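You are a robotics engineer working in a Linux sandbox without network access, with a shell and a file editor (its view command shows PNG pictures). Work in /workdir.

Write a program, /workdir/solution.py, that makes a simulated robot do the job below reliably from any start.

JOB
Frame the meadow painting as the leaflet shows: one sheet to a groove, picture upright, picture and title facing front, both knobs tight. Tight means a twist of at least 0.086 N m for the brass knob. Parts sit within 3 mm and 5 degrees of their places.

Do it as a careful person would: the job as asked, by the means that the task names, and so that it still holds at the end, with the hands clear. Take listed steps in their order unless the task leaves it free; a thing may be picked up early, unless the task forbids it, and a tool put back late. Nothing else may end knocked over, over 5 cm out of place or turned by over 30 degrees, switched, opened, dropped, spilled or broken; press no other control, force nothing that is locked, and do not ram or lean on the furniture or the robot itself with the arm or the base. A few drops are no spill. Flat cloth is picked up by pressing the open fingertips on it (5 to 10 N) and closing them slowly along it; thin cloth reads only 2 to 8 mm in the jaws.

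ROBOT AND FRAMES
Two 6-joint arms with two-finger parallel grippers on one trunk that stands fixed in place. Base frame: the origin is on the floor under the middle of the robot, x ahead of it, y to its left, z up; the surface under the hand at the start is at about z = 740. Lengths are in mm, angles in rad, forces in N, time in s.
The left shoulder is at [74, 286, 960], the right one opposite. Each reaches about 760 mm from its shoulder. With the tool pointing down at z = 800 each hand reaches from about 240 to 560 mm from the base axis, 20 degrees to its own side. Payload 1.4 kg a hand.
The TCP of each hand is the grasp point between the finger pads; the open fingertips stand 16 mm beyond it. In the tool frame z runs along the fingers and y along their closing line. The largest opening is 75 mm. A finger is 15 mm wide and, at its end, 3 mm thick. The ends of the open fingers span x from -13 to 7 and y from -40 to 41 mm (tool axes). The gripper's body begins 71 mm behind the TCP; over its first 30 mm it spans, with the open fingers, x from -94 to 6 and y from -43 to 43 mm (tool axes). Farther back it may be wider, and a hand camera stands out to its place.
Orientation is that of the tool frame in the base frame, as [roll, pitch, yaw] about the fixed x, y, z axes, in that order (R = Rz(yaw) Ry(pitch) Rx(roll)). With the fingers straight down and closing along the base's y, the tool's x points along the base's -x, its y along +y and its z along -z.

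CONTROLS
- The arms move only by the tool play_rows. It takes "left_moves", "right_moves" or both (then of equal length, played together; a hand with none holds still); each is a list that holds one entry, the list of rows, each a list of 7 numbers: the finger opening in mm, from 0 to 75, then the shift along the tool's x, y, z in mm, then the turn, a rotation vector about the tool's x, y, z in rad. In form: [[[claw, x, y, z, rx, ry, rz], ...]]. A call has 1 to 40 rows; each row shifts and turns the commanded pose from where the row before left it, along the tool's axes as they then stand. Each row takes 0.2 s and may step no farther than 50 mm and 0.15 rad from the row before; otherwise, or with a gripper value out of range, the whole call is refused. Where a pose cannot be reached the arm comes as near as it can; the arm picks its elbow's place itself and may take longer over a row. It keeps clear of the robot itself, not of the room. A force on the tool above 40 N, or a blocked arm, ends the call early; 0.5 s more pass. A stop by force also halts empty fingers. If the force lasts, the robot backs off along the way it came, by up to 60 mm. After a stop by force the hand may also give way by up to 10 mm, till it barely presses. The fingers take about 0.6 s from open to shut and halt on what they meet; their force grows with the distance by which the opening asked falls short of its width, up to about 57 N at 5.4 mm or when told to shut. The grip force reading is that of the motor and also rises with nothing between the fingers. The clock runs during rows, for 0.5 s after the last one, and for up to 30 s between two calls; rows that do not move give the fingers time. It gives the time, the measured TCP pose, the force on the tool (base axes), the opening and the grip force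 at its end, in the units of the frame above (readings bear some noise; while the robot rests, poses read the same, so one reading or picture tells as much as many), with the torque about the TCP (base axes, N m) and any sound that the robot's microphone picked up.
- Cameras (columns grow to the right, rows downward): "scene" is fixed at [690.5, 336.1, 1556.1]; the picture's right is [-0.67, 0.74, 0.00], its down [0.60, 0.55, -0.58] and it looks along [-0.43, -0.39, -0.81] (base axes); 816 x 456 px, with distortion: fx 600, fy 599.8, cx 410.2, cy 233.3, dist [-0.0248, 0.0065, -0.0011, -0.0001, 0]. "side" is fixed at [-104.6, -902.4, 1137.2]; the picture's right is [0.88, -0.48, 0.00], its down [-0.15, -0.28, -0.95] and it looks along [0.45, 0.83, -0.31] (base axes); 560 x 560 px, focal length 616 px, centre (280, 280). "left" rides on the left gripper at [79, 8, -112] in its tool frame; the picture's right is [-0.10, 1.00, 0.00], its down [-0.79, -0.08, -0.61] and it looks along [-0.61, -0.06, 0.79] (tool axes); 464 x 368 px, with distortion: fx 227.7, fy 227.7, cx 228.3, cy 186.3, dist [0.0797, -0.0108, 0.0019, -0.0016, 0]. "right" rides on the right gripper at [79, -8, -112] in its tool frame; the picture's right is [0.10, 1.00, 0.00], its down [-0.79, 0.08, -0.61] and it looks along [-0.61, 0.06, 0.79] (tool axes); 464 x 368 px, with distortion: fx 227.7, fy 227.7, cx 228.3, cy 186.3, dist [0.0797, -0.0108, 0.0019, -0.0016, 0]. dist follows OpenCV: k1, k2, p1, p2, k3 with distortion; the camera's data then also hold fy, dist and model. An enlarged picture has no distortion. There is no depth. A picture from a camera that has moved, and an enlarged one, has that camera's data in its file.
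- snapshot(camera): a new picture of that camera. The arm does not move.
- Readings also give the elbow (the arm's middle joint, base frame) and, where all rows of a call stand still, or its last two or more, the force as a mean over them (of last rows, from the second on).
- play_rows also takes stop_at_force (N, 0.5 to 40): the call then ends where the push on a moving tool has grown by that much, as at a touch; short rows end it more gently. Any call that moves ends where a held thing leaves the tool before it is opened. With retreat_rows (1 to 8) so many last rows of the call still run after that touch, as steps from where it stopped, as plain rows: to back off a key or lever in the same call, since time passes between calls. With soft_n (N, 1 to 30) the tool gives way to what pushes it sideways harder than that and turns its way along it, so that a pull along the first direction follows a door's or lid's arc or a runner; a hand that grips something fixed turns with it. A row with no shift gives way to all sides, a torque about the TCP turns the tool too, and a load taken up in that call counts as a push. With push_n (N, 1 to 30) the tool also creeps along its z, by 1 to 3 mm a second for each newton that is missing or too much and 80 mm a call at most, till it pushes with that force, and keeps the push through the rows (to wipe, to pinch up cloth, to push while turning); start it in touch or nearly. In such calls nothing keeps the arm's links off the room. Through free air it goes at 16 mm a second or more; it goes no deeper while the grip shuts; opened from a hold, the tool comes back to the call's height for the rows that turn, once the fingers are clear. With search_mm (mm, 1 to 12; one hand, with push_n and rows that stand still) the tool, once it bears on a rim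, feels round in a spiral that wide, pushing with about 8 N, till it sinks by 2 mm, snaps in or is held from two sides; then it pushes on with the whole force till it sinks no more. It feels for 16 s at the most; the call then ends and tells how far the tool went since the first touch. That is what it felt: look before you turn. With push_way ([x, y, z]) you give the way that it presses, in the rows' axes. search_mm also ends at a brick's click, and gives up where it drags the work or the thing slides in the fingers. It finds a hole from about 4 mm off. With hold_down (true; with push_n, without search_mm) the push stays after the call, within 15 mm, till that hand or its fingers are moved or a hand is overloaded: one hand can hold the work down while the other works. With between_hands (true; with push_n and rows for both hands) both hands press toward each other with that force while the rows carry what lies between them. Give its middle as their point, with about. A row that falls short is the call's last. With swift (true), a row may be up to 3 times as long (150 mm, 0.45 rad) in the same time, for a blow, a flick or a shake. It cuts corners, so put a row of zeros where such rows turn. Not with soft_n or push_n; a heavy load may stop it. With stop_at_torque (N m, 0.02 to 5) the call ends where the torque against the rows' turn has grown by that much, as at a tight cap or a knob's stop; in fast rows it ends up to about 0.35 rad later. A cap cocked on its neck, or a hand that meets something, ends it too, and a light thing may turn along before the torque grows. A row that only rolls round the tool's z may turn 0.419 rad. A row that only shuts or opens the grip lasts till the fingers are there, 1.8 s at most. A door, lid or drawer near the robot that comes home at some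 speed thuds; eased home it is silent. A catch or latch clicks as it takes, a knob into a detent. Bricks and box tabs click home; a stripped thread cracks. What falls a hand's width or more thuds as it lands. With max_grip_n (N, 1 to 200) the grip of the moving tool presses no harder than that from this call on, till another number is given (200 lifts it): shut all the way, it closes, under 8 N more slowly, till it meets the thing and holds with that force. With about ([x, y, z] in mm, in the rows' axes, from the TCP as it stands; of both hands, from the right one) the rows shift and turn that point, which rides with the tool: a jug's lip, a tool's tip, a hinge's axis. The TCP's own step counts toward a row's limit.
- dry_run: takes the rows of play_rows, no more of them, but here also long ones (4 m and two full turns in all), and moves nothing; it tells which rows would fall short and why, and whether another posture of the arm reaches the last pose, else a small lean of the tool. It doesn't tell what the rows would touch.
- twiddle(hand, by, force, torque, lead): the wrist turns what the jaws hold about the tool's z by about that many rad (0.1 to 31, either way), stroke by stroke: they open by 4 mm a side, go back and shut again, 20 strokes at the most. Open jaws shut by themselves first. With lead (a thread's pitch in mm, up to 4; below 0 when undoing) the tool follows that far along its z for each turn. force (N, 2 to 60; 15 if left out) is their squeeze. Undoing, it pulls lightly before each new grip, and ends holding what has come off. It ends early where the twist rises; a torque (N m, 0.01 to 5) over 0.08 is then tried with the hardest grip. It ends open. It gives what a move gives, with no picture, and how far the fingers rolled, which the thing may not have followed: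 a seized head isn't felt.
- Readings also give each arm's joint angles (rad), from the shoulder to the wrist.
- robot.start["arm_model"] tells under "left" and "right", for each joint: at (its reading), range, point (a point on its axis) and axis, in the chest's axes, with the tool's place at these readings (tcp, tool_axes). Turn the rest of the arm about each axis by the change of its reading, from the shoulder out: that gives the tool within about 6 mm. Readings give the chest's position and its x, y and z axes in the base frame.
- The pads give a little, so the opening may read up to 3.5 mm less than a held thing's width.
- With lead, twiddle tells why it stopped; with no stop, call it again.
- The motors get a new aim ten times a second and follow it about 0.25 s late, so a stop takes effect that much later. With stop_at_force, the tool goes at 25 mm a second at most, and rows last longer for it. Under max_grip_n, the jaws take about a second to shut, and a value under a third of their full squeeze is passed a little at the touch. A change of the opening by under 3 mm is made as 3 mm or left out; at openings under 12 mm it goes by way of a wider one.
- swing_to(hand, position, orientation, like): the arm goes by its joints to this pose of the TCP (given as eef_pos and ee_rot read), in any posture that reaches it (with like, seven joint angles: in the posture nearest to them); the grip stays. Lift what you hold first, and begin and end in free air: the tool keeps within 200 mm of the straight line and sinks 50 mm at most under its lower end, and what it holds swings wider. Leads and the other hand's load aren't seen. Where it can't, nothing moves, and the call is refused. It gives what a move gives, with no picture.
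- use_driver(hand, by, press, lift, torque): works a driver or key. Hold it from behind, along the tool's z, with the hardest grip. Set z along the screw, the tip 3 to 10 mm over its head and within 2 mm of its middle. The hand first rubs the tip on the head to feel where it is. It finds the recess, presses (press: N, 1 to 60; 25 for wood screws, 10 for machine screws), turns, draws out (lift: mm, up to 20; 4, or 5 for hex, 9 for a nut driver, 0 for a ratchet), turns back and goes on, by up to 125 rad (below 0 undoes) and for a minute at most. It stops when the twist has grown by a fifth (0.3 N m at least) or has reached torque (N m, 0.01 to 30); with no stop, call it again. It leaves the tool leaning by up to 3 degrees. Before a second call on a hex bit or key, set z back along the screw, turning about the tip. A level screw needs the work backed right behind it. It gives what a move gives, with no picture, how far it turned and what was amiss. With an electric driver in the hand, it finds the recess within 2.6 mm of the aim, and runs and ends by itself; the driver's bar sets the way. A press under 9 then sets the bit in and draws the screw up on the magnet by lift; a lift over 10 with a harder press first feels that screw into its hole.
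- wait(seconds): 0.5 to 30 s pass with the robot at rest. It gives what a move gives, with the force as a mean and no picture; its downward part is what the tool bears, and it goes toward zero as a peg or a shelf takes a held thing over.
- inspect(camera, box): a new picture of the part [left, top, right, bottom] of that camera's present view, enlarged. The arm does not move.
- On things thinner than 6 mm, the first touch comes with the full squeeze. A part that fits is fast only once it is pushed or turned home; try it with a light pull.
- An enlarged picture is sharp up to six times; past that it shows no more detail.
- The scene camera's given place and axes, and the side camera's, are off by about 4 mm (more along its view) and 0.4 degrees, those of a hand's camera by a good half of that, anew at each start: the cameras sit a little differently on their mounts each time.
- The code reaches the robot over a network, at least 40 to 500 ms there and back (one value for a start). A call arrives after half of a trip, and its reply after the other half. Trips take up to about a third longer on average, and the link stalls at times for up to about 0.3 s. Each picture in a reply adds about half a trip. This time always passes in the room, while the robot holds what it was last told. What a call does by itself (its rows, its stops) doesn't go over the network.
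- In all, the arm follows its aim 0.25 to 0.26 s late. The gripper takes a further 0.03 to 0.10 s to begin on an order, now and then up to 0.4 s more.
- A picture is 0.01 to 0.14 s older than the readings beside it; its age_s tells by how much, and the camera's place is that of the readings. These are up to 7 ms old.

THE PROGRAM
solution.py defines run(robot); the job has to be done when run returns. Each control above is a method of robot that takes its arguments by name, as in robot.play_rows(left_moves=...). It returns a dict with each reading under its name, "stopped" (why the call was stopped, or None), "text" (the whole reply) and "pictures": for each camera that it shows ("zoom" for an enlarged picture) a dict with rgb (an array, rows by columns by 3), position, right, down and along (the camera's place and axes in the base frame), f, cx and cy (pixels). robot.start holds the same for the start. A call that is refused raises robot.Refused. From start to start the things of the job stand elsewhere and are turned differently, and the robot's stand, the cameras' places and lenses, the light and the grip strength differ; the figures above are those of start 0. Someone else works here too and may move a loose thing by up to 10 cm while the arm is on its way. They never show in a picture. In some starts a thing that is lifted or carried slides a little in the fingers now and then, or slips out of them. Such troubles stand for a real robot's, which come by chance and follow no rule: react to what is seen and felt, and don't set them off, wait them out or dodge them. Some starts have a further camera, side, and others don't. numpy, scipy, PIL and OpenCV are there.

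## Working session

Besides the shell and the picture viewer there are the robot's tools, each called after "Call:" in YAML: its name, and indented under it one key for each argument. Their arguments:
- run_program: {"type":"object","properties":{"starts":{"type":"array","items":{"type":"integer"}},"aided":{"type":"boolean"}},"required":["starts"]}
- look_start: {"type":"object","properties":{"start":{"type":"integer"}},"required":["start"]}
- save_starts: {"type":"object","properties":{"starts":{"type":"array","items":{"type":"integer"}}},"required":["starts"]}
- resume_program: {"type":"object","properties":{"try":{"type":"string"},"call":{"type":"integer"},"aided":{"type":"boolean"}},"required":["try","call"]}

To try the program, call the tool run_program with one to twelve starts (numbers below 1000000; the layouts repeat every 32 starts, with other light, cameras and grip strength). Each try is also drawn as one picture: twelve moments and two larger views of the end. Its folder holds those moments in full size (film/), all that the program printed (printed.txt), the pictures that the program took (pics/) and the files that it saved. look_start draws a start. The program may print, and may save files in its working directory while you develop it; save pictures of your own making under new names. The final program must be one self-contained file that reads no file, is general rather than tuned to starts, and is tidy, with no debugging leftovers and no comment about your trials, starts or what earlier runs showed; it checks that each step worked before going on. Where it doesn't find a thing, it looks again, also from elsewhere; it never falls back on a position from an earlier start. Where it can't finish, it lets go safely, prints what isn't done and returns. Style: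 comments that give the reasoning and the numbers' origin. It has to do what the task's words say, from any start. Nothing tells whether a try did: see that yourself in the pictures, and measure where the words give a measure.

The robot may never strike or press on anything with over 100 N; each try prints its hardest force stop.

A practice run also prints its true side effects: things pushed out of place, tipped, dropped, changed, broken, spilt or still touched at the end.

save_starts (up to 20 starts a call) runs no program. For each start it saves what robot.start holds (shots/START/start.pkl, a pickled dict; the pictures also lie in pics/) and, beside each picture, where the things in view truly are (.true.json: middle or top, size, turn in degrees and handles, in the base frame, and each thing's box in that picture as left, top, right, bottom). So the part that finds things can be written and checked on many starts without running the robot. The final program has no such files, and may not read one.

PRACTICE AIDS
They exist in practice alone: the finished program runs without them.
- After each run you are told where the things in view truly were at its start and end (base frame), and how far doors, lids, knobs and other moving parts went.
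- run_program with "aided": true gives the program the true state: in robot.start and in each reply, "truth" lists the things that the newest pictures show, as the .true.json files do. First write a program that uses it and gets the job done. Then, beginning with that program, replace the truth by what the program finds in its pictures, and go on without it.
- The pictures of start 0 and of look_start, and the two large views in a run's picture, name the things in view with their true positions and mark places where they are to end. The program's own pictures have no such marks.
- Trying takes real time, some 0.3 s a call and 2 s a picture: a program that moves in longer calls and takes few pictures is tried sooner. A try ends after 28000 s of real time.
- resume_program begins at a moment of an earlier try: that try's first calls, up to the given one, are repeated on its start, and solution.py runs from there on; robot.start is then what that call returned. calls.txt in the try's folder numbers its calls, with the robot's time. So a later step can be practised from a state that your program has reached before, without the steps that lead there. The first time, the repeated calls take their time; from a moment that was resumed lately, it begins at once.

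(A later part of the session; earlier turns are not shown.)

```bash
cd /workdir; wc -l dev/src/*.py; cat dev/src/a_geom.py dev/src/b_shapes.py
```

```text
   237 dev/src/a_geom.py
   146 dev/src/b_shapes.py
   290 dev/src/c_vision.py
    96 dev/src/c_wscan.py
   160 dev/src/d_kin.py
   154 dev/src/e_grasps.py
   319 dev/src/f_bench.py
   319 dev/src/g_worker.py
   244 dev/src/h_find.py
   542 dev/src/i_job.py
    10 dev/src/z_run.py
  2517 total
import copy
import functools
import itertools

import cv2
import numpy as np
from scipy.optimize import least_squares
from scipy.sparse.csgraph import dijkstra
from scipy.spatial import ConvexHull, cKDTree
from scipy.spatial.distance import cdist
from scipy.spatial.transform import Rotation

DEG = np.pi / 180
X, Y, Z = np.eye(3)


# ---------------------------------------------------------------------------
# Rigid poses: 4 x 4 matrices or stacks of them, lengths in mm
# ---------------------------------------------------------------------------

def rot(vector):
    if np.ndim(vector) > 1:
        return Rotation.from_rotvec(vector).as_matrix()
    return cv2.Rodrigues(np.asarray(vector, float))[0]


def rotvec(matrix):
    return Rotation.from_matrix(matrix[..., :3, :3]).as_rotvec()


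def frame(rotation=np.eye(3), position=(0, 0, 0)):
    pose = np.zeros(np.shape(rotation)[:-2] + (4, 4))
    pose[..., :3, :3], pose[..., :3, 3], pose[..., 3, 3] = rotation, position, 1
    return pose


def shift(x=0.0, y=0.0, z=0.0):
    return frame(position=(x, y, z))


def turn(axis, degrees):
    return frame(rot(np.asarray(axis) * degrees * DEG))


def inv(pose):
    back = np.swapaxes(pose[..., :3, :3], -1, -2)
    return frame(back, -(back @ pose[..., :3, 3:])[..., 0])


def twist(six):
    return frame(rot(six[..., 3:]), six[..., :3])


def untwist(pose):
    return np.concatenate([pose[..., :3, 3], rotvec(pose)], axis=-1)


def rigid(pose):
    """The pose without the rounding errors that products with inverses would blow up."""
    return twist(untwist(pose))


def carry(pose, points):
    """The points as moved by the pose; by a stack of poses, one set of points for each."""
    offset = pose[:3, 3] if pose.ndim == 2 else pose[..., None, :3, 3]
    return np.asarray(points, float) @ np.swapaxes(pose[..., :3, :3], -1, -2) + offset


def unit(vector):
    return vector / np.linalg.norm(vector, axis=-1, keepdims=True)


def heading(pose):
    """Turn about the vertical in degrees."""
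    return np.arctan2(pose[1, 0], pose[0, 0]) / DEG


def lean(pose):
    """Angle between the pose's z and the vertical in degrees."""
    return np.arccos(np.clip(pose[2, 2], -1, 1)) / DEG


def level(x, y, z, degrees=0.0):
    return shift(x, y, z) @ turn(Z, degrees)


def apart(a, b):
    """Distance (mm) and angle (degrees) between two poses."""
    six = untwist(inv(a) @ b)
    return np.linalg.norm(six[:3]), np.linalg.norm(six[3:]) / DEG


def blend(a, b, part):
    """The pose that lies `part` of the straight way from a to b."""
    return frame(a[:3, :3] @ rot(part * rotvec(inv(a) @ b)), a[:3, 3] + part * (b[:3, 3] - a[:3, 3]))


def spread(mm, degrees):
    """Square root of a pose's covariance, from standard deviations along and about its own axes."""
    return np.diag(np.r_[np.broadcast_to(mm, 3), np.broadcast_to(degrees, 3) * DEG])


class Balls:
    """A cluster of balls, as a screen that hides what is behind it."""

    def __init__(self, middles, radii):
        self.middles, self.radii = middles, radii

    def hides(self, points, eye, grow=0.0):
        way = points - eye
        part = np.clip(way @ (self.middles - eye).T / (way ** 2).sum(axis=1, keepdims=True), 0, 1)
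        return (np.linalg.norm(eye + part[..., None] * way[:, None] - self.middles, axis=2) < self.radii + grow).any(axis=1)


class Shape:
    """A body as the cameras see it (edges, round outlines) and as it blocks (convex solids)."""

    def __init__(self):
        self.edges, self.rods, self.balls, self.solids, self.corners = [], [], [], [], np.zeros((0, 3))
        self.opaque = self.solids

    def bound(self):
        middle = (self.corners.min(axis=0) + self.corners.max(axis=0)) / 2
        return Balls(middle[None], np.linalg.norm(self.corners - middle, axis=1).max())

    def solid(self, points):
        hull = ConvexHull(points)
        self.solids.append(np.unique(hull.equations.round(6), axis=0))
        self.corners = np.r_[self.corners, np.asarray(points, float)[hull.vertices]]
        return self

    def join(self, other, pose):
        """Take in the straight edges and the solids of another body that has this pose."""
        self.edges += list(carry(pose, other.edges))
        self.solids += [planes @ inv(pose) for planes in other.solids]
        self.corners = np.r_[self.corners, carry(pose, other.corners)]
        return self

    def line(self, *points):
        self.edges += [(a, b) for a, b in zip(points, points[1:])]
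        return self

    def block(self, xs, ys, zs):
        return self.solid(list(itertools.product(xs, ys, zs)))

    def box(self, xs, ys, zs):
        for z in zs:
            self.rim(xs, ys, z)
        for x, y in itertools.product(xs, ys):
            self.line((x, y, zs[0]), (x, y, zs[1]))
        return self.block(xs, ys, zs)

    def rim(self, xs, ys, z):
        (a, b), (c, d) = xs, ys
        return self.line((a, c, z), (b, c, z), (b, d, z), (a, d, z), (a, c, z))

    def tenon(self, x, y, depth):
        """A tenon of these half widths under the origin. Its last 2.8 mm taper by 1.3 mm, from a bend that hardly shows."""
        ribs = [[(a * x, b * y, 0), (a * x, b * y, 2.8 - depth), (a * (x - 1.3), b * (y - 1.3), -depth)]
                for a, b in itertools.product((-1, 1), repeat=2)]
        for rib in ribs:
            self.line(*rib)
        return self.solid(np.concatenate(ribs)).rim((-x, x), (-y, y), 0).rim((1.3 - x, x - 1.3), (1.3 - y, y - 1.3), -depth)

    def profile(self, outline, ys):
        """Edges of an outline in x and z that is drawn out along y."""
        for y in ys:
            self.line(*[(x, y, z) for x, z in outline + outline[:1]])
        for x, z in outline:
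            self.line((x, ys[0], z), (x, ys[1], z))
        return self

    def ring(self, x, y, z, radius, sides=16):
        # The chords straddle the circle, so that on average they lie on it.
        reach = radius * 1.5 / (0.5 + np.cos(np.pi / sides))
        angles = np.linspace(0, 2 * np.pi, sides + 1)
        return self.line(*[(x + reach * np.cos(a), y + reach * np.sin(a), z) for a in angles])

    def rod(self, x, y, zs, radius):
        self.rods.append((x, y, zs, radius))
        angles = np.arange(12) * np.pi / 6
        return self.solid([(x + radius * np.cos(a), y + radius * np.sin(a), z) for a in angles for z in zs])

    def ball(self, middle, radius):
        self.balls.append((np.array(middle, float), radius))
        ways = np.array([w for w in itertools.product((-1, 0, 1), repeat=3) if any(w)], float)
        return self.solid(middle + 0.97 * radius * unit(ways))

    def outline(self, eye):
        """All straight edges, and the outlines that the rods and balls have for an eye at that place."""
        edges = list(self.edges)
        for middle, radius in self.balls:
            across = np.linalg.svd([eye - middle])[2][1:]
            angles = np.linspace(0, 2 * np.pi, 17)
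            rim = middle + 1.01 * radius * np.c_[np.cos(angles), np.sin(angles)] @ across
            edges += zip(rim, rim[1:])
        for x, y, zs, radius in self.rods:
            to_eye = eye[:2] - (x, y)
            far = np.linalg.norm(to_eye)
            if far > 1.5 * radius:
                for side in (-1, 1):
                    a = np.arctan2(to_eye[1], to_eye[0]) + side * np.arccos(radius / far)
                    edges.append([(x + radius * np.cos(a), y + radius * np.sin(a), z) for z in zs])
        return np.array(edges, float).reshape(-1, 2, 3)

    def hides(self, points, eye, grow=-0.15):
        """Which of the points lie behind this body for the eye (all in the body's frame)."""
        hidden, near = np.zeros(len(points), bool), self.bound.hides(points, eye, 1)
        points = points[near].T
        for planes in self.opaque if near.any() else ():
            outside = planes[:, :3] @ points + planes[:, 3:] - grow
            rate = planes[:, :3] @ (eye[:, None] - points)
            cut = -outside / np.where(np.abs(rate) < 1e-9, 1e-9, rate)
            enter = np.where(rate <= -1e-9, cut, 0).max(axis=0)
            leave = np.where(rate > -1e-9, cut, 1).min(axis=0)
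            hidden[near] |= (leave > np.maximum(enter, 0)) & (enter < 1)
        return hidden

    def gap(self, points):
        """Distance of each point from this body (a lower bound; below 0 inside)."""
        beyond = points - np.clip(points, self.corners.min(axis=0), self.corners.max(axis=0))
        gap = np.sqrt(np.einsum("...k,...k->...", beyond, beyond))
        near = gap < 60
        faces = np.min([(p[:, :3] @ points[near].T + p[:, 3:]).max(axis=0) for p in self.solids], axis=0)
        gap[near] = np.where(gap[near] > 0, np.maximum(gap[near], faces), faces)
        return gap

    def beads(self, spacing=12):
        """Points on the corners and along the edges."""
        runs = [np.linspace(a, b, int(np.linalg.norm(np.subtract(a, b)) / spacing) + 2) for a, b in self.edges]
        points = np.concatenate([self.corners] + runs)
        return points[np.unique(np.round(points / 5), axis=0, return_index=True)[1]]


def span(middle, size):
    return middle - size / 2, middle + size / 2


# ---------------------------------------------------------------------------
# The kit, measured in enlarged pictures. All bodies have x toward the back of
# the frame, y to its left and z up.
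# ---------------------------------------------------------------------------

TABLE_Z = 740.0
FOOT_Z, BOARD_Z, RACK_Z = 762.0, 761.0, 749.0  # top faces, which hold the origins of these three
FRAME_X = 14.0  # plane of the frame on the foot
POST_Y = 64.0
POST_HEIGHT, STUD_HEIGHT = 157.0, 28.0
POST_TENON, RAIL_TENON, TITLE_TENON = 16.0, 10.0, 8.0
RAIL_LENGTH = 100.6
RAIL_FLOOR = 14.0  # the sheets stand on the floor of the bottom rail's channel
GROOVE_PITCH, GROOVE_WIDTH = 6.2, 3.1
SHEET_WIDTH, SHEET_HEIGHT = 112.0, 148.0
TOP_HEIGHT = 20.0
THREAD, PITCH = 4.6, 0.8  # a knob slides down its stud to this height; from there on it is screwed
SHEETS = ["backing board", "meadow painting", "window mount", "clear pane"]  # from the rear groove to the front one
POSTS, KNOBS = ["first upright", "second upright"], ["first knob", "second knob"]


def foot_shape():
    shape = Shape().box(span(0, 96), span(0, 190), (-20, 0))
    for side in (-1, 1):
        shape.rim(span(FRAME_X, 22.8), span(side * POST_Y, 12.8), 0)
    return shape.rim(span(FRAME_X, 10.8), span(0, 60.8), 0).rim(span(-29, 8.8), span(0, 40.8), 0)


def board_shape():
    shape = Shape().box(span(0, 190), span(0, 260), (-20.7, 0))
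    return shape.rim(span(0, 8.8), span(85, 40.8), 0).rim(span(45, 10.8), span(-65, 60.8), 0)


def rack_shape():
    shape = Shape().box(span(0, 160), span(0, 280), (-8, 0))
    for x, y, side in itertools.product((-50, 52), (-70, 70), (-1, 1)):
        shape.box(span(x + side * 5.5, 8), span(y, 80), (0, 22))
    return shape


def post_shape():
    """Origin on the shoulder above the tenon; the grooves face +y."""
    shape, top = Shape(), POST_HEIGHT
    shape.block((-16, 16), (-7, 7), (0, top)).tenon(11, 6, POST_TENON)
    shape.rod(0, 0, (top, top + STUD_HEIGHT - 1), 2.4).rim((-16, 16), (-7, 7), top)
    shape.line((-16, 13, 0), (-16, -7, 0), (16, -7, 0), (16, 13, 0))
    walls = [-16] + [k * GROOVE_PITCH + s * GROOVE_WIDTH / 2 for k in (-1.5, -0.5, 0.5, 1.5) for s in (-1, 1)] + [16]
    for a, b in zip(walls[::2], walls[1::2]):
        # The last 4 mm of each rib are bevelled as a lead-in for the sheets.
        shape.block((a, b), (7, 13), (0, top - 2)).line((a, 13, 0), (b, 13, 0))
    for x in walls:
        # One rib looks like the next, so in full length they would outvote the edges that tell them apart.
        shape.line((x, 13, top - 4), (x, 13, 0 if abs(x) == 16 else top - 30))
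    return shape.line((-16, -7, 0), (-16, -7, top)).line((16, -7, 0), (16, -7, top))


def rail_shape():
    """Origin on the shoulder above the tenon."""
    ys = span(0, RAIL_LENGTH)
    half = [(16, 0), (16, 20), (11.7, 20), (11.7, RAIL_FLOOR)]
    shape = Shape().profile(half + [(-x, z) for x, z in half[::-1]], ys).tenon(5, 30, RAIL_TENON)
    return shape.block((-16, 16), ys, (0, RAIL_FLOOR)).block((-16, -11.7), ys, (0, 20)).block((11.7, 16), ys, (0, 20))


def top_shape():
    """Origin under the middle. The channel for the sheets is on the underside, out of sight."""
    shape = Shape().box(span(0, 32), span(0, 142), (0, TOP_HEIGHT))
    return shape.ring(0, -POST_Y, TOP_HEIGHT, 3.15, 8).ring(0, POST_Y, TOP_HEIGHT, 3.15, 8)


def title_shape():
    """Origin on the shoulder above the tenon; the plate is on the sloping face."""
    section, ys = [(-8, 0), (8, 0), (8, 16), (0, 16), (-8, 2)], span(0, 68)
    shape = Shape().profile(section, ys).solid([(x, y, z) for x, z in section for y in ys])
    low, high = (-7.5, 3.5), (-1.1, 14.8)
    shape.line(*[(x, y, z) for (x, z), y in ((low, -31), (low, 31), (high, 31), (high, -31), (low, -31))])
    return shape.tenon(4, 20, TITLE_TENON)


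def knob_shape():
    """Origin under the middle: a knurled collar with a ball on it."""
    return Shape().rod(0, 0, (1.5, 10), 8.9).ring(0, 0, 10, 8.9).ball((0, 0, 15.3), 6.3)


def sheet_shape(side=0.0, end=0.0, window=False):
    """Origin under the middle of the lower edge. A picture or a window may leave borders of these widths."""
    xs, ys, zs = (-1, 1), span(0, SHEET_WIDTH), (0, SHEET_HEIGHT)
    shape, (a, b), (c, d) = Shape().box(xs, ys, zs), span(0, SHEET_WIDTH - 2 * side), (end, SHEET_HEIGHT - end)
    for x in xs[:bool(side) + window]:
        shape.line((x, a, c), (x, b, c), (x, b, d), (x, a, d), (x, a, c))
    if window:
        shape.opaque = (Shape().block(xs, (ys[0], a), zs).block(xs, (b, ys[1]), zs)
                        .block(xs, ys, (0, c)).block(xs, ys, (d, SHEET_HEIGHT)).solids)
    return shape


def leaflet_shape():
    """Origin under the lower edge of its sheet, which leans back by 30 degrees on a stand with two ribs."""
    shape = Shape().line((0, -210, 1), (153, -210, 265), (153, 210, 265), (0, 210, 1)).rim((0, 193), (-210, 210), 1)
    shape.solid([(x + back, y, z) for x, z in ((0, 0), (153, 265)) for y in (-210, 210) for back in (0, 2)])
    for rib in (-126, 126):
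        shape.line((5, rib, 1), (183, rib, 1), (123, rib, 210))
        shape.solid([(x, y, z) for x, z in ((2, 0), (183, 0), (123, 210)) for y in span(rib, 2)])
    return shape


# The robot's mast, and the table.
SURROUNDINGS = Shape().block((-100, 30), span(0, 120), (860, 1800)).block((0, 2000), span(0, 3000), (0, TABLE_Z))
# Till the large things are found, the hands stay above the uprights' studs, and farther out above the leaflet.
UNEXPLORED = Shape().join(SURROUNDINGS, np.eye(4)).block((170, 2000), span(0, 3000), (0, 935))
UNEXPLORED.block((600, 2000), span(0, 3000), (0, 985))

SHAPES = {"slab": Shape().box((-80, 164), span(0, 868), (796, 860)),  # the arms stand on it
          "leaflet": leaflet_shape(), "foot": foot_shape(), "board": board_shape(), "rack": rack_shape(),
          "bottom rail": rail_shape(), "top rail": top_shape(), "title block": title_shape(),
          **dict.fromkeys(POSTS, post_shape()), **dict.fromkeys(KNOBS, knob_shape()),
          **dict(zip(SHEETS, [sheet_shape(), sheet_shape(8, 10), sheet_shape(12, 16, True), sheet_shape(3, 3, True)]))}

LARGE = {"board": BOARD_Z, "foot": FOOT_Z, "rack": RACK_Z, "leaflet": TABLE_Z}  # each with its origin's height
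FAINT = ["board", "rack", *SHEETS, *KNOBS]  # pale, clear or shiny: a good part of their edges may not show

# Where the board and the rack keep their parts.
STORED = {POSTS[0]: ("board", shift(62, 85)), POSTS[1]: ("board", shift(62, 15)),
          KNOBS[0]: ("board", shift(-62, 105)), KNOBS[1]: ("board", shift(-62, 60)),
          "top rail": ("board", shift(-58, -45)),
          **{name: ("rack", shift(x, y)) for name, (x, y) in zip(SHEETS, [(52, -70), (52, 70), (-50, -70), (-50, 70)])}}
# The board has slots for these two as well, but they mostly lie about.
SLOTS = {"bottom rail": ("board", shift(45, -65)), "title block": ("board", shift(0, 85))}


# A finger is a wedge with a straight edge at x = 6. Its sections: z, the x of the slanting edge, thickness.
FINGER = np.array([(16, -6, 3), (-8, -26, 6), (-26, -44, 10), (-42, -66, 16), (-56, -95, 21), (-71, -95, 21)], float)


@functools.lru_cache(maxsize=None)
def hand_shape(opening):
    """The hand without its camera, in the tool's frame; measured in side views."""
    shape = Shape()
    for side in (-1, 1):
        for pair in zip(FINGER, FINGER[1:]):
            shape.solid([(x, side * (opening / 2 + y), z) for z, far, thick in pair
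                         for x, y in ((6, 0), (6, thick), (far, 0), (far, min(thick, 3 + thick / 3)))])
    shape.block((-95, 6), (-42, 42), (-93, -64)).block((-96, -73), (-14, 14), (-110, -93))
    return shape.rod(-44, 0, (-198, -93), 30)
```

```bash
cd /workdir; cat dev/src/h_find.py
```

```text
# ---------------------------------------------------------------------------
# Finding the things
# ---------------------------------------------------------------------------

TILE = 125.0  # half the width of a patch that is searched at a time; more than anyone moves a thing
TILES = [np.array([x, y, TABLE_Z]) for y in range(-575, 576, 230) for x in (290, 520)]  # all that the hands reach


def square(middle, reach):
    return middle + reach * np.array([(x, y, 0) for x in (-1, 0, 1) for y in (-1, 0, 1)])


class Seeker(Worker):

    def __init__(self, robot):
        super().__init__(robot)
        self.refuted = {name: [] for name in SHAPES}  # where each thing was sought in vain

    def explore(self):
        """Find the large things roughly, and by them the flaws of the arms."""
        for name, (base, pose) in STORED.items():
            self.put(name, pose, base)
        for arm in self.arms.values():
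            self.park(arm)
        self.spot({camera: self.picture(camera) for camera in self.fixed}, RAW_FIXED)
        # What the fixed cameras do not show well, the hands' cameras seek from high up.
        for _, x, y in itertools.product(range(3), (680, 430), (0, 280, -330)):
            hand = self.unexplored() and self.free_watch(square((x, y, 880), 200), anew=True)
            if hand:
                self.spot({hand: self.aligned(hand, RAW_HAND)}, RAW_HAND / 2)
        if self.unexplored():
            raise Trouble(f"the {self.unexplored()[0]} is nowhere to be seen")
        if not any(self.survey() for _ in range(3)):
            raise Trouble("the hands' cameras do not recognise the bench")

    def spot(self, pictures, doubt):
        """Put those large things on the bench that these pictures show nearly whole."""
        for name in self.unexplored():
            guesses, fits = np.concatenate([self.guesses(name, middle + 60 * X, TILE) for middle in TILES]), []
            for rival in scan(pictures.values(), self.assembly(name), guesses, 14, 3):
                self.put(name, rival.astype(float))
                views = [self.view(camera, picture, self.family(name), [picture.pose, camera + " picture"])
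                         for camera, picture in pictures.items()]
                fit = self.attempt(views, {name: lying(5, 2), **{view.camera[1]: doubt for view in views}}).solve()
                # A few edges of a thing that is mostly out of the picture or hidden would fit in many places.
                share = max(picture.shows(carry(inv(picture.pose) @ fit[name], BEADS[name])).mean() for picture in pictures.values())
                fits += [fit] * bool(share > 0.7 and sum(fit.count.values()) > 55 and fit.support(*fit.bodies) > 0.7
                                     and self.room_for(name, fit[name]))
                del self.holder[name]
            if fits:
                self.put(name, max(fits, key=lambda fit: fit.support(*fit.bodies))[name])

    def aligned(self, camera, doubt):
        """A new picture whose pose is set right by the large things that are known."""
        picture = self.picture(camera)
        names = [name for base in LARGE if base in self.holder for name in self.family(base)]
        if names:
            view = self.view(camera, picture, names, [picture.pose, "picture"])
            picture.pose = rigid(picture.pose @ self.attempt([view], {"picture": doubt}).solve()["picture"])
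        return picture

    def assembly(self, name):
        """A thing with all that stands on it, as one body."""
        if not self.things(name):
            return SHAPES[name]
        whole = Shape().join(SHAPES[name], np.eye(4))
        for part in self.things(name):
            whole = whole if part == "clear pane" else whole.join(SHAPES[part], self.poses[part])
        return whole

    def berths(self, name):
        """The places that are made for a part, each as holder and pose."""
        found = [("foot", SEATS[name])] + [STORED.get(name) or SLOTS[name]]
        found += [(holder, pose @ FLIP) for holder, pose in found if name not in SHEETS + KNOBS]
        return [(holder, pose) for holder, pose in found if holder in self.holder]

    def guesses(self, name, middle, reach, leaning=False):
        """Poses in which a thing may lie within reach of that place, 14 mm apart for a large one and else 5 mm."""
        if name in LARGE:
            # These stand upright and face the robot, more or less.
            step, lying_poses, turns = 14, shift(z=LARGE[name] - TABLE_Z)[None], np.arange(-42, 43, 6)
        else:
            step, lying_poses, turns = 5, (leanings if leaning else rests)(SHAPES[name]), np.arange(0, 360, 10)
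        offsets = np.arange(-reach, reach + 1, step)
        spots = np.array([(middle[0] + x, middle[1] + y, TABLE_Z) for x in offsets for y in offsets])
        for base in [base for base in ("board", "foot", "rack") if base in self.holder and name not in LARGE and not leaning]:
            spots[SHAPES[base].gap(carry(inv(self.pose(base)), spots + 5 * Z)) < 0, 2] = LARGE[base]
        poses = np.tile((frame(rot(turns[:, None] * DEG * Z))[:, None] @ lying_poses).astype(np.float32), (len(spots), 1, 1, 1, 1))
        poses[..., :3, 3] += spots[:, None, None]
        berths = [] if name in LARGE else [self.pose(holder) @ pose for holder, pose in self.berths(name)]
        near = [pose for pose in berths if np.abs(pose[:2, 3] - middle[:2]).max() < reach + 20]
        return np.r_[poses.reshape(-1, 4, 4), np.reshape(near, (-1, 4, 4)).astype(np.float32)]

    def overview(self):
        """Clear the fixed cameras' view, and set their poses right by the large things."""
        for arm in self.arms.values():
            self.park(arm)
        views = []
        for camera in self.fixed:
            picture = self.aligned(camera, RAW_FIXED)
            self.lenses[camera].pose = picture.pose
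            views.append(self.view(camera, picture, ["slab"], [picture.pose]))
        # All places count from the arms' joints, and these sit up to 15 mm off on their slab.
        self.poses["slab"] = Fit({**self.all_poses(), "slab": np.eye(4)}, {"slab": lying(8, 0.3)}, views).solve()["slab"]

    def free_watch(self, points, anew=False):
        """Take the nearer free hand to where its camera shows most of the points; that hand, or None.

        With `anew`, a view that differs from the present one is preferred.
        """
        target, poses = points.mean(axis=0), self.all_poses()

        def cost(lens):
            sight, old = (unit(target - each.pose[:3, 3]) for each in (lens, self.lens(arm.hand)))
            hidden = ~lens.shows(carry(inv(lens.pose), points) * (1.1, 1.1, 1))
            for shape, chain in self.view(arm.hand, lens, [], [lens.pose]).screens:
                to_body = inv(place(poses, chain))
                hidden |= shape.hides(carry(to_body, points), carry(to_body, lens.pose[:3, 3]))
            # Steep views show no heights, flat ones no holes.
            return 4 * hidden.mean() + 2 * abs(sight[2] + 0.7) - anew * min(2 * np.linalg.norm(sight - old), 1)

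        for arm in sorted(self.arms.values(), key=lambda arm: np.linalg.norm(arm.points[0] - target)):
            if not self.things(arm.hand) and (self.watch(arm, target, cost)
                                              or self.park(self.other(arm)) and self.watch(arm, target, cost)):
                return arm.hand
        return None

    def suspects(self, name, middle, by_hand):
        """Likeness and pose of the best matches in one patch, as the fixed cameras show it or a hand's camera."""
        shape, patch = self.assembly(name), square(middle, TILE)
        cameras = [self.free_watch(patch)] if by_hand else self.fixed
        pictures = [self.picture(camera, square(middle, TILE + np.ptp(shape.corners, axis=0).max() / 2)) for camera in cameras
                    if camera and self.lens(camera).shows(carry(inv(self.lens(camera).pose), patch)).any()]
        for picture in pictures:
            self.explain(picture)
        found = scan(pictures, shape, self.guesses(name, middle, TILE), 14 if name in LARGE else 5, 6) if pictures else []
        # Among the many edges of the floor or a hand anything fits somehow, but no better than it does beside.
        beside = frame(np.tile(np.eye(3), (9, 1, 1)), square(np.zeros(3), 22))
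        values = [np.mean([likeness(picture, shape, beside @ pose, 1) for picture in pictures], axis=0) for pose in found]
        return [(value[4] - np.median(value), pose) for value, pose in zip(values, found) if self.room_for(name, pose)]

    def explain(self, picture):
        """Strike out the edges of the things that are not sought, and all that is printed on them."""
        names = [name for name in self.known() if not self.lost & set(self.chain(name))]
        view = View(picture, [picture.pose], {name: (SHAPES[name], self.chain(name)) for name in names})
        if names:
            view.trace(self.poses, 2)
            picture.explained[tuple(picture.pixels(view.seen).round().astype(int).T[::-1])] = 1
        for name in {*SHEETS, "leaflet"} & {*names}:
            corners = carry(inv(picture.pose) @ self.pose(name), SHAPES[name].corners)
            if corners[:, 2].min() > 30:
                cv2.fillConvexPoly(picture.explained, cv2.convexHull(picture.pixels(corners).astype(np.int32)), 1)
        picture.explained = cv2.dilate(picture.explained, np.ones((5, 5)))

    def room_for(self, name, pose):
        """Whether a thing at that pose would be outside of all others, but for its tenon and its very surface."""
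        beads = BEADS[name][BEADS[name][:, 2] >= 0] if name in SEATS else BEADS[name]
        core = carry(pose, 0.7 * beads + 0.3 * beads.mean(axis=0))
        gaps = [SHAPES[thing].gap(carry(inv(self.pose(thing)), core)) for thing in self.known() if name not in self.chain(thing)]
        return np.mean(np.min(gaps, axis=0) < -0.5) < 0.2

    def confirm(self, name, pose):
        """Look closely at a suspect from two sides. If it is there, it is put on the bench in the pose that fits best."""
        shape, views = self.assembly(name), []
        focus = carry(pose, shape.corners)
        middle = focus.mean(axis=0)
        self.put(name, pose.astype(float))
        for anew in (False, True):
            hand = self.free_watch(focus[::len(focus) // 24 + 1], anew)
            if hand is None:
                return False
            picture = self.picture(hand, np.r_[focus + 20, focus - 20])
            views.append(self.view(hand, picture, self.family(name), [picture.pose, f"picture {len(views)}"]))
        pictures = [view.picture for view in views]
        if name in LARGE:
            rivals = scan(pictures, shape, self.guesses(name, pose[:3, 3], 20), 14, 3)
        else:
            rivals = [rival for leaning in (False, True) for rival in scan(pictures, shape, self.guesses(name, middle, 20, leaning), 4)]
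        # Which way round a part lies shows only in its small edges, so both ways are tried in full.
        rivals += [shift(*middle) @ FLIP @ shift(*-middle) @ rival for rival in rivals[:name == "title block"]]
        fits = []
        for rival in [pose, *rivals]:
            self.put(name, rival)
            fit = self.attempt(views, {name: lying(4, 2) if name in LARGE else spread(3, 5)}).solve(name)
            fits += [fit] * bool(fit.sees(*fit.bodies) and self.room_for(name, fit[name]))
        self.put(name, max(fits, key=Fit.score)[name] if fits else pose)
        if fits:
            self.lost.remove(name)
            self.berth(name)
        return bool(fits)

    def berth(self, name):
        """Count a part to the thing in whose slot or on whose spot it was found. In the frame it may be wedged aslant."""
        for holder, berth in [] if name in LARGE else self.berths(name):
            far, angle = apart(self.pose(holder) @ berth, self.pose(name))
            leeway = 3 if holder == "foot" and name in PRESSES else 1
            if far < 6 * leeway and (angle < 7 * leeway or name in KNOBS):
                self.put(name, inv(self.pose(holder)) @ self.pose(name), holder)

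    def slide(self, name):
        """The doubt about a held part: flat pads let it slide along them and turn about their closing line."""
        hold = inv(self.poses[name])
        turns, zero = hold[:3, :3], np.zeros((3, 3))
        adjoint = np.block([[turns, np.cross(np.eye(3), hold[:3, 3]) @ turns], [zero, turns]])
        return adjoint @ spread((1.5, 0.4, 1.5), (0.3, 1.3, 0.4))

    def locate_held(self, name):
        """Find a part anew that has slid or turned far in the fingers."""
        hand, held, corners = self.holder[name], self.poses[name], carry(self.pose(name), SHAPES[name].corners)
        cameras = [hand, *self.fixed, self.free_watch(corners[::len(corners) // 24 + 1], anew=True)]
        views = [self.view(camera, self.picture(camera, np.r_[corners + 40, corners - 40]), [name]) for camera in cameras if camera]
        fits = []
        for angle in range(-40, 41, 10):  # a fit only finds turns of up to 15 degrees
            self.poses[name] = shift(z=9) @ turn(Y, angle) @ shift(z=-9) @ held
            fits.append(self.attempt(views, {name: 6 * self.slide(name), hand: HAND_DOUBT}).solve(name))
        self.poses[name] = held
        self.believe(max(fits, key=Fit.score))
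        self.lost.remove(name)

    def locate(self, name):
        """Make sure of a thing's pose. If it is not where it was, seek it nearby and then everywhere."""
        self.lost.add(name)
        if self.holder.get(name) in HANDS:
            return self.locate_held(name)
        nearby = [np.array([*self.pose(name)[:2, 3], TABLE_Z])] if name in self.holder else []
        if nearby and self.confirm(name, self.pose(name)):
            return
        for by_hand, middles in itertools.product((False, True), (nearby, TILES)):
            if middles and not by_hand:
                self.overview()
            found = [(value, pose, carry(pose, SHAPES[name].corners).mean(axis=0))
                     for middle in middles for value, pose in self.suspects(name, middle, by_hand)]
            for _ in range(4):
                if found:
                    # A place that was looked at in vain gives way to others, but it may be tried again later.
                    _, pose, spot = max(found, key=lambda suspect: suspect[0] - 0.05 * sum(
                        np.linalg.norm(suspect[2] - old) < 30 for old in self.refuted[name]))
                    if self.confirm(name, pose):
                        return
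                    self.refuted[name].append(spot)
                    found = [suspect for suspect in found if np.linalg.norm(suspect[2] - spot) > 30]
        raise Trouble(f"the {name} is nowhere to be seen")
```

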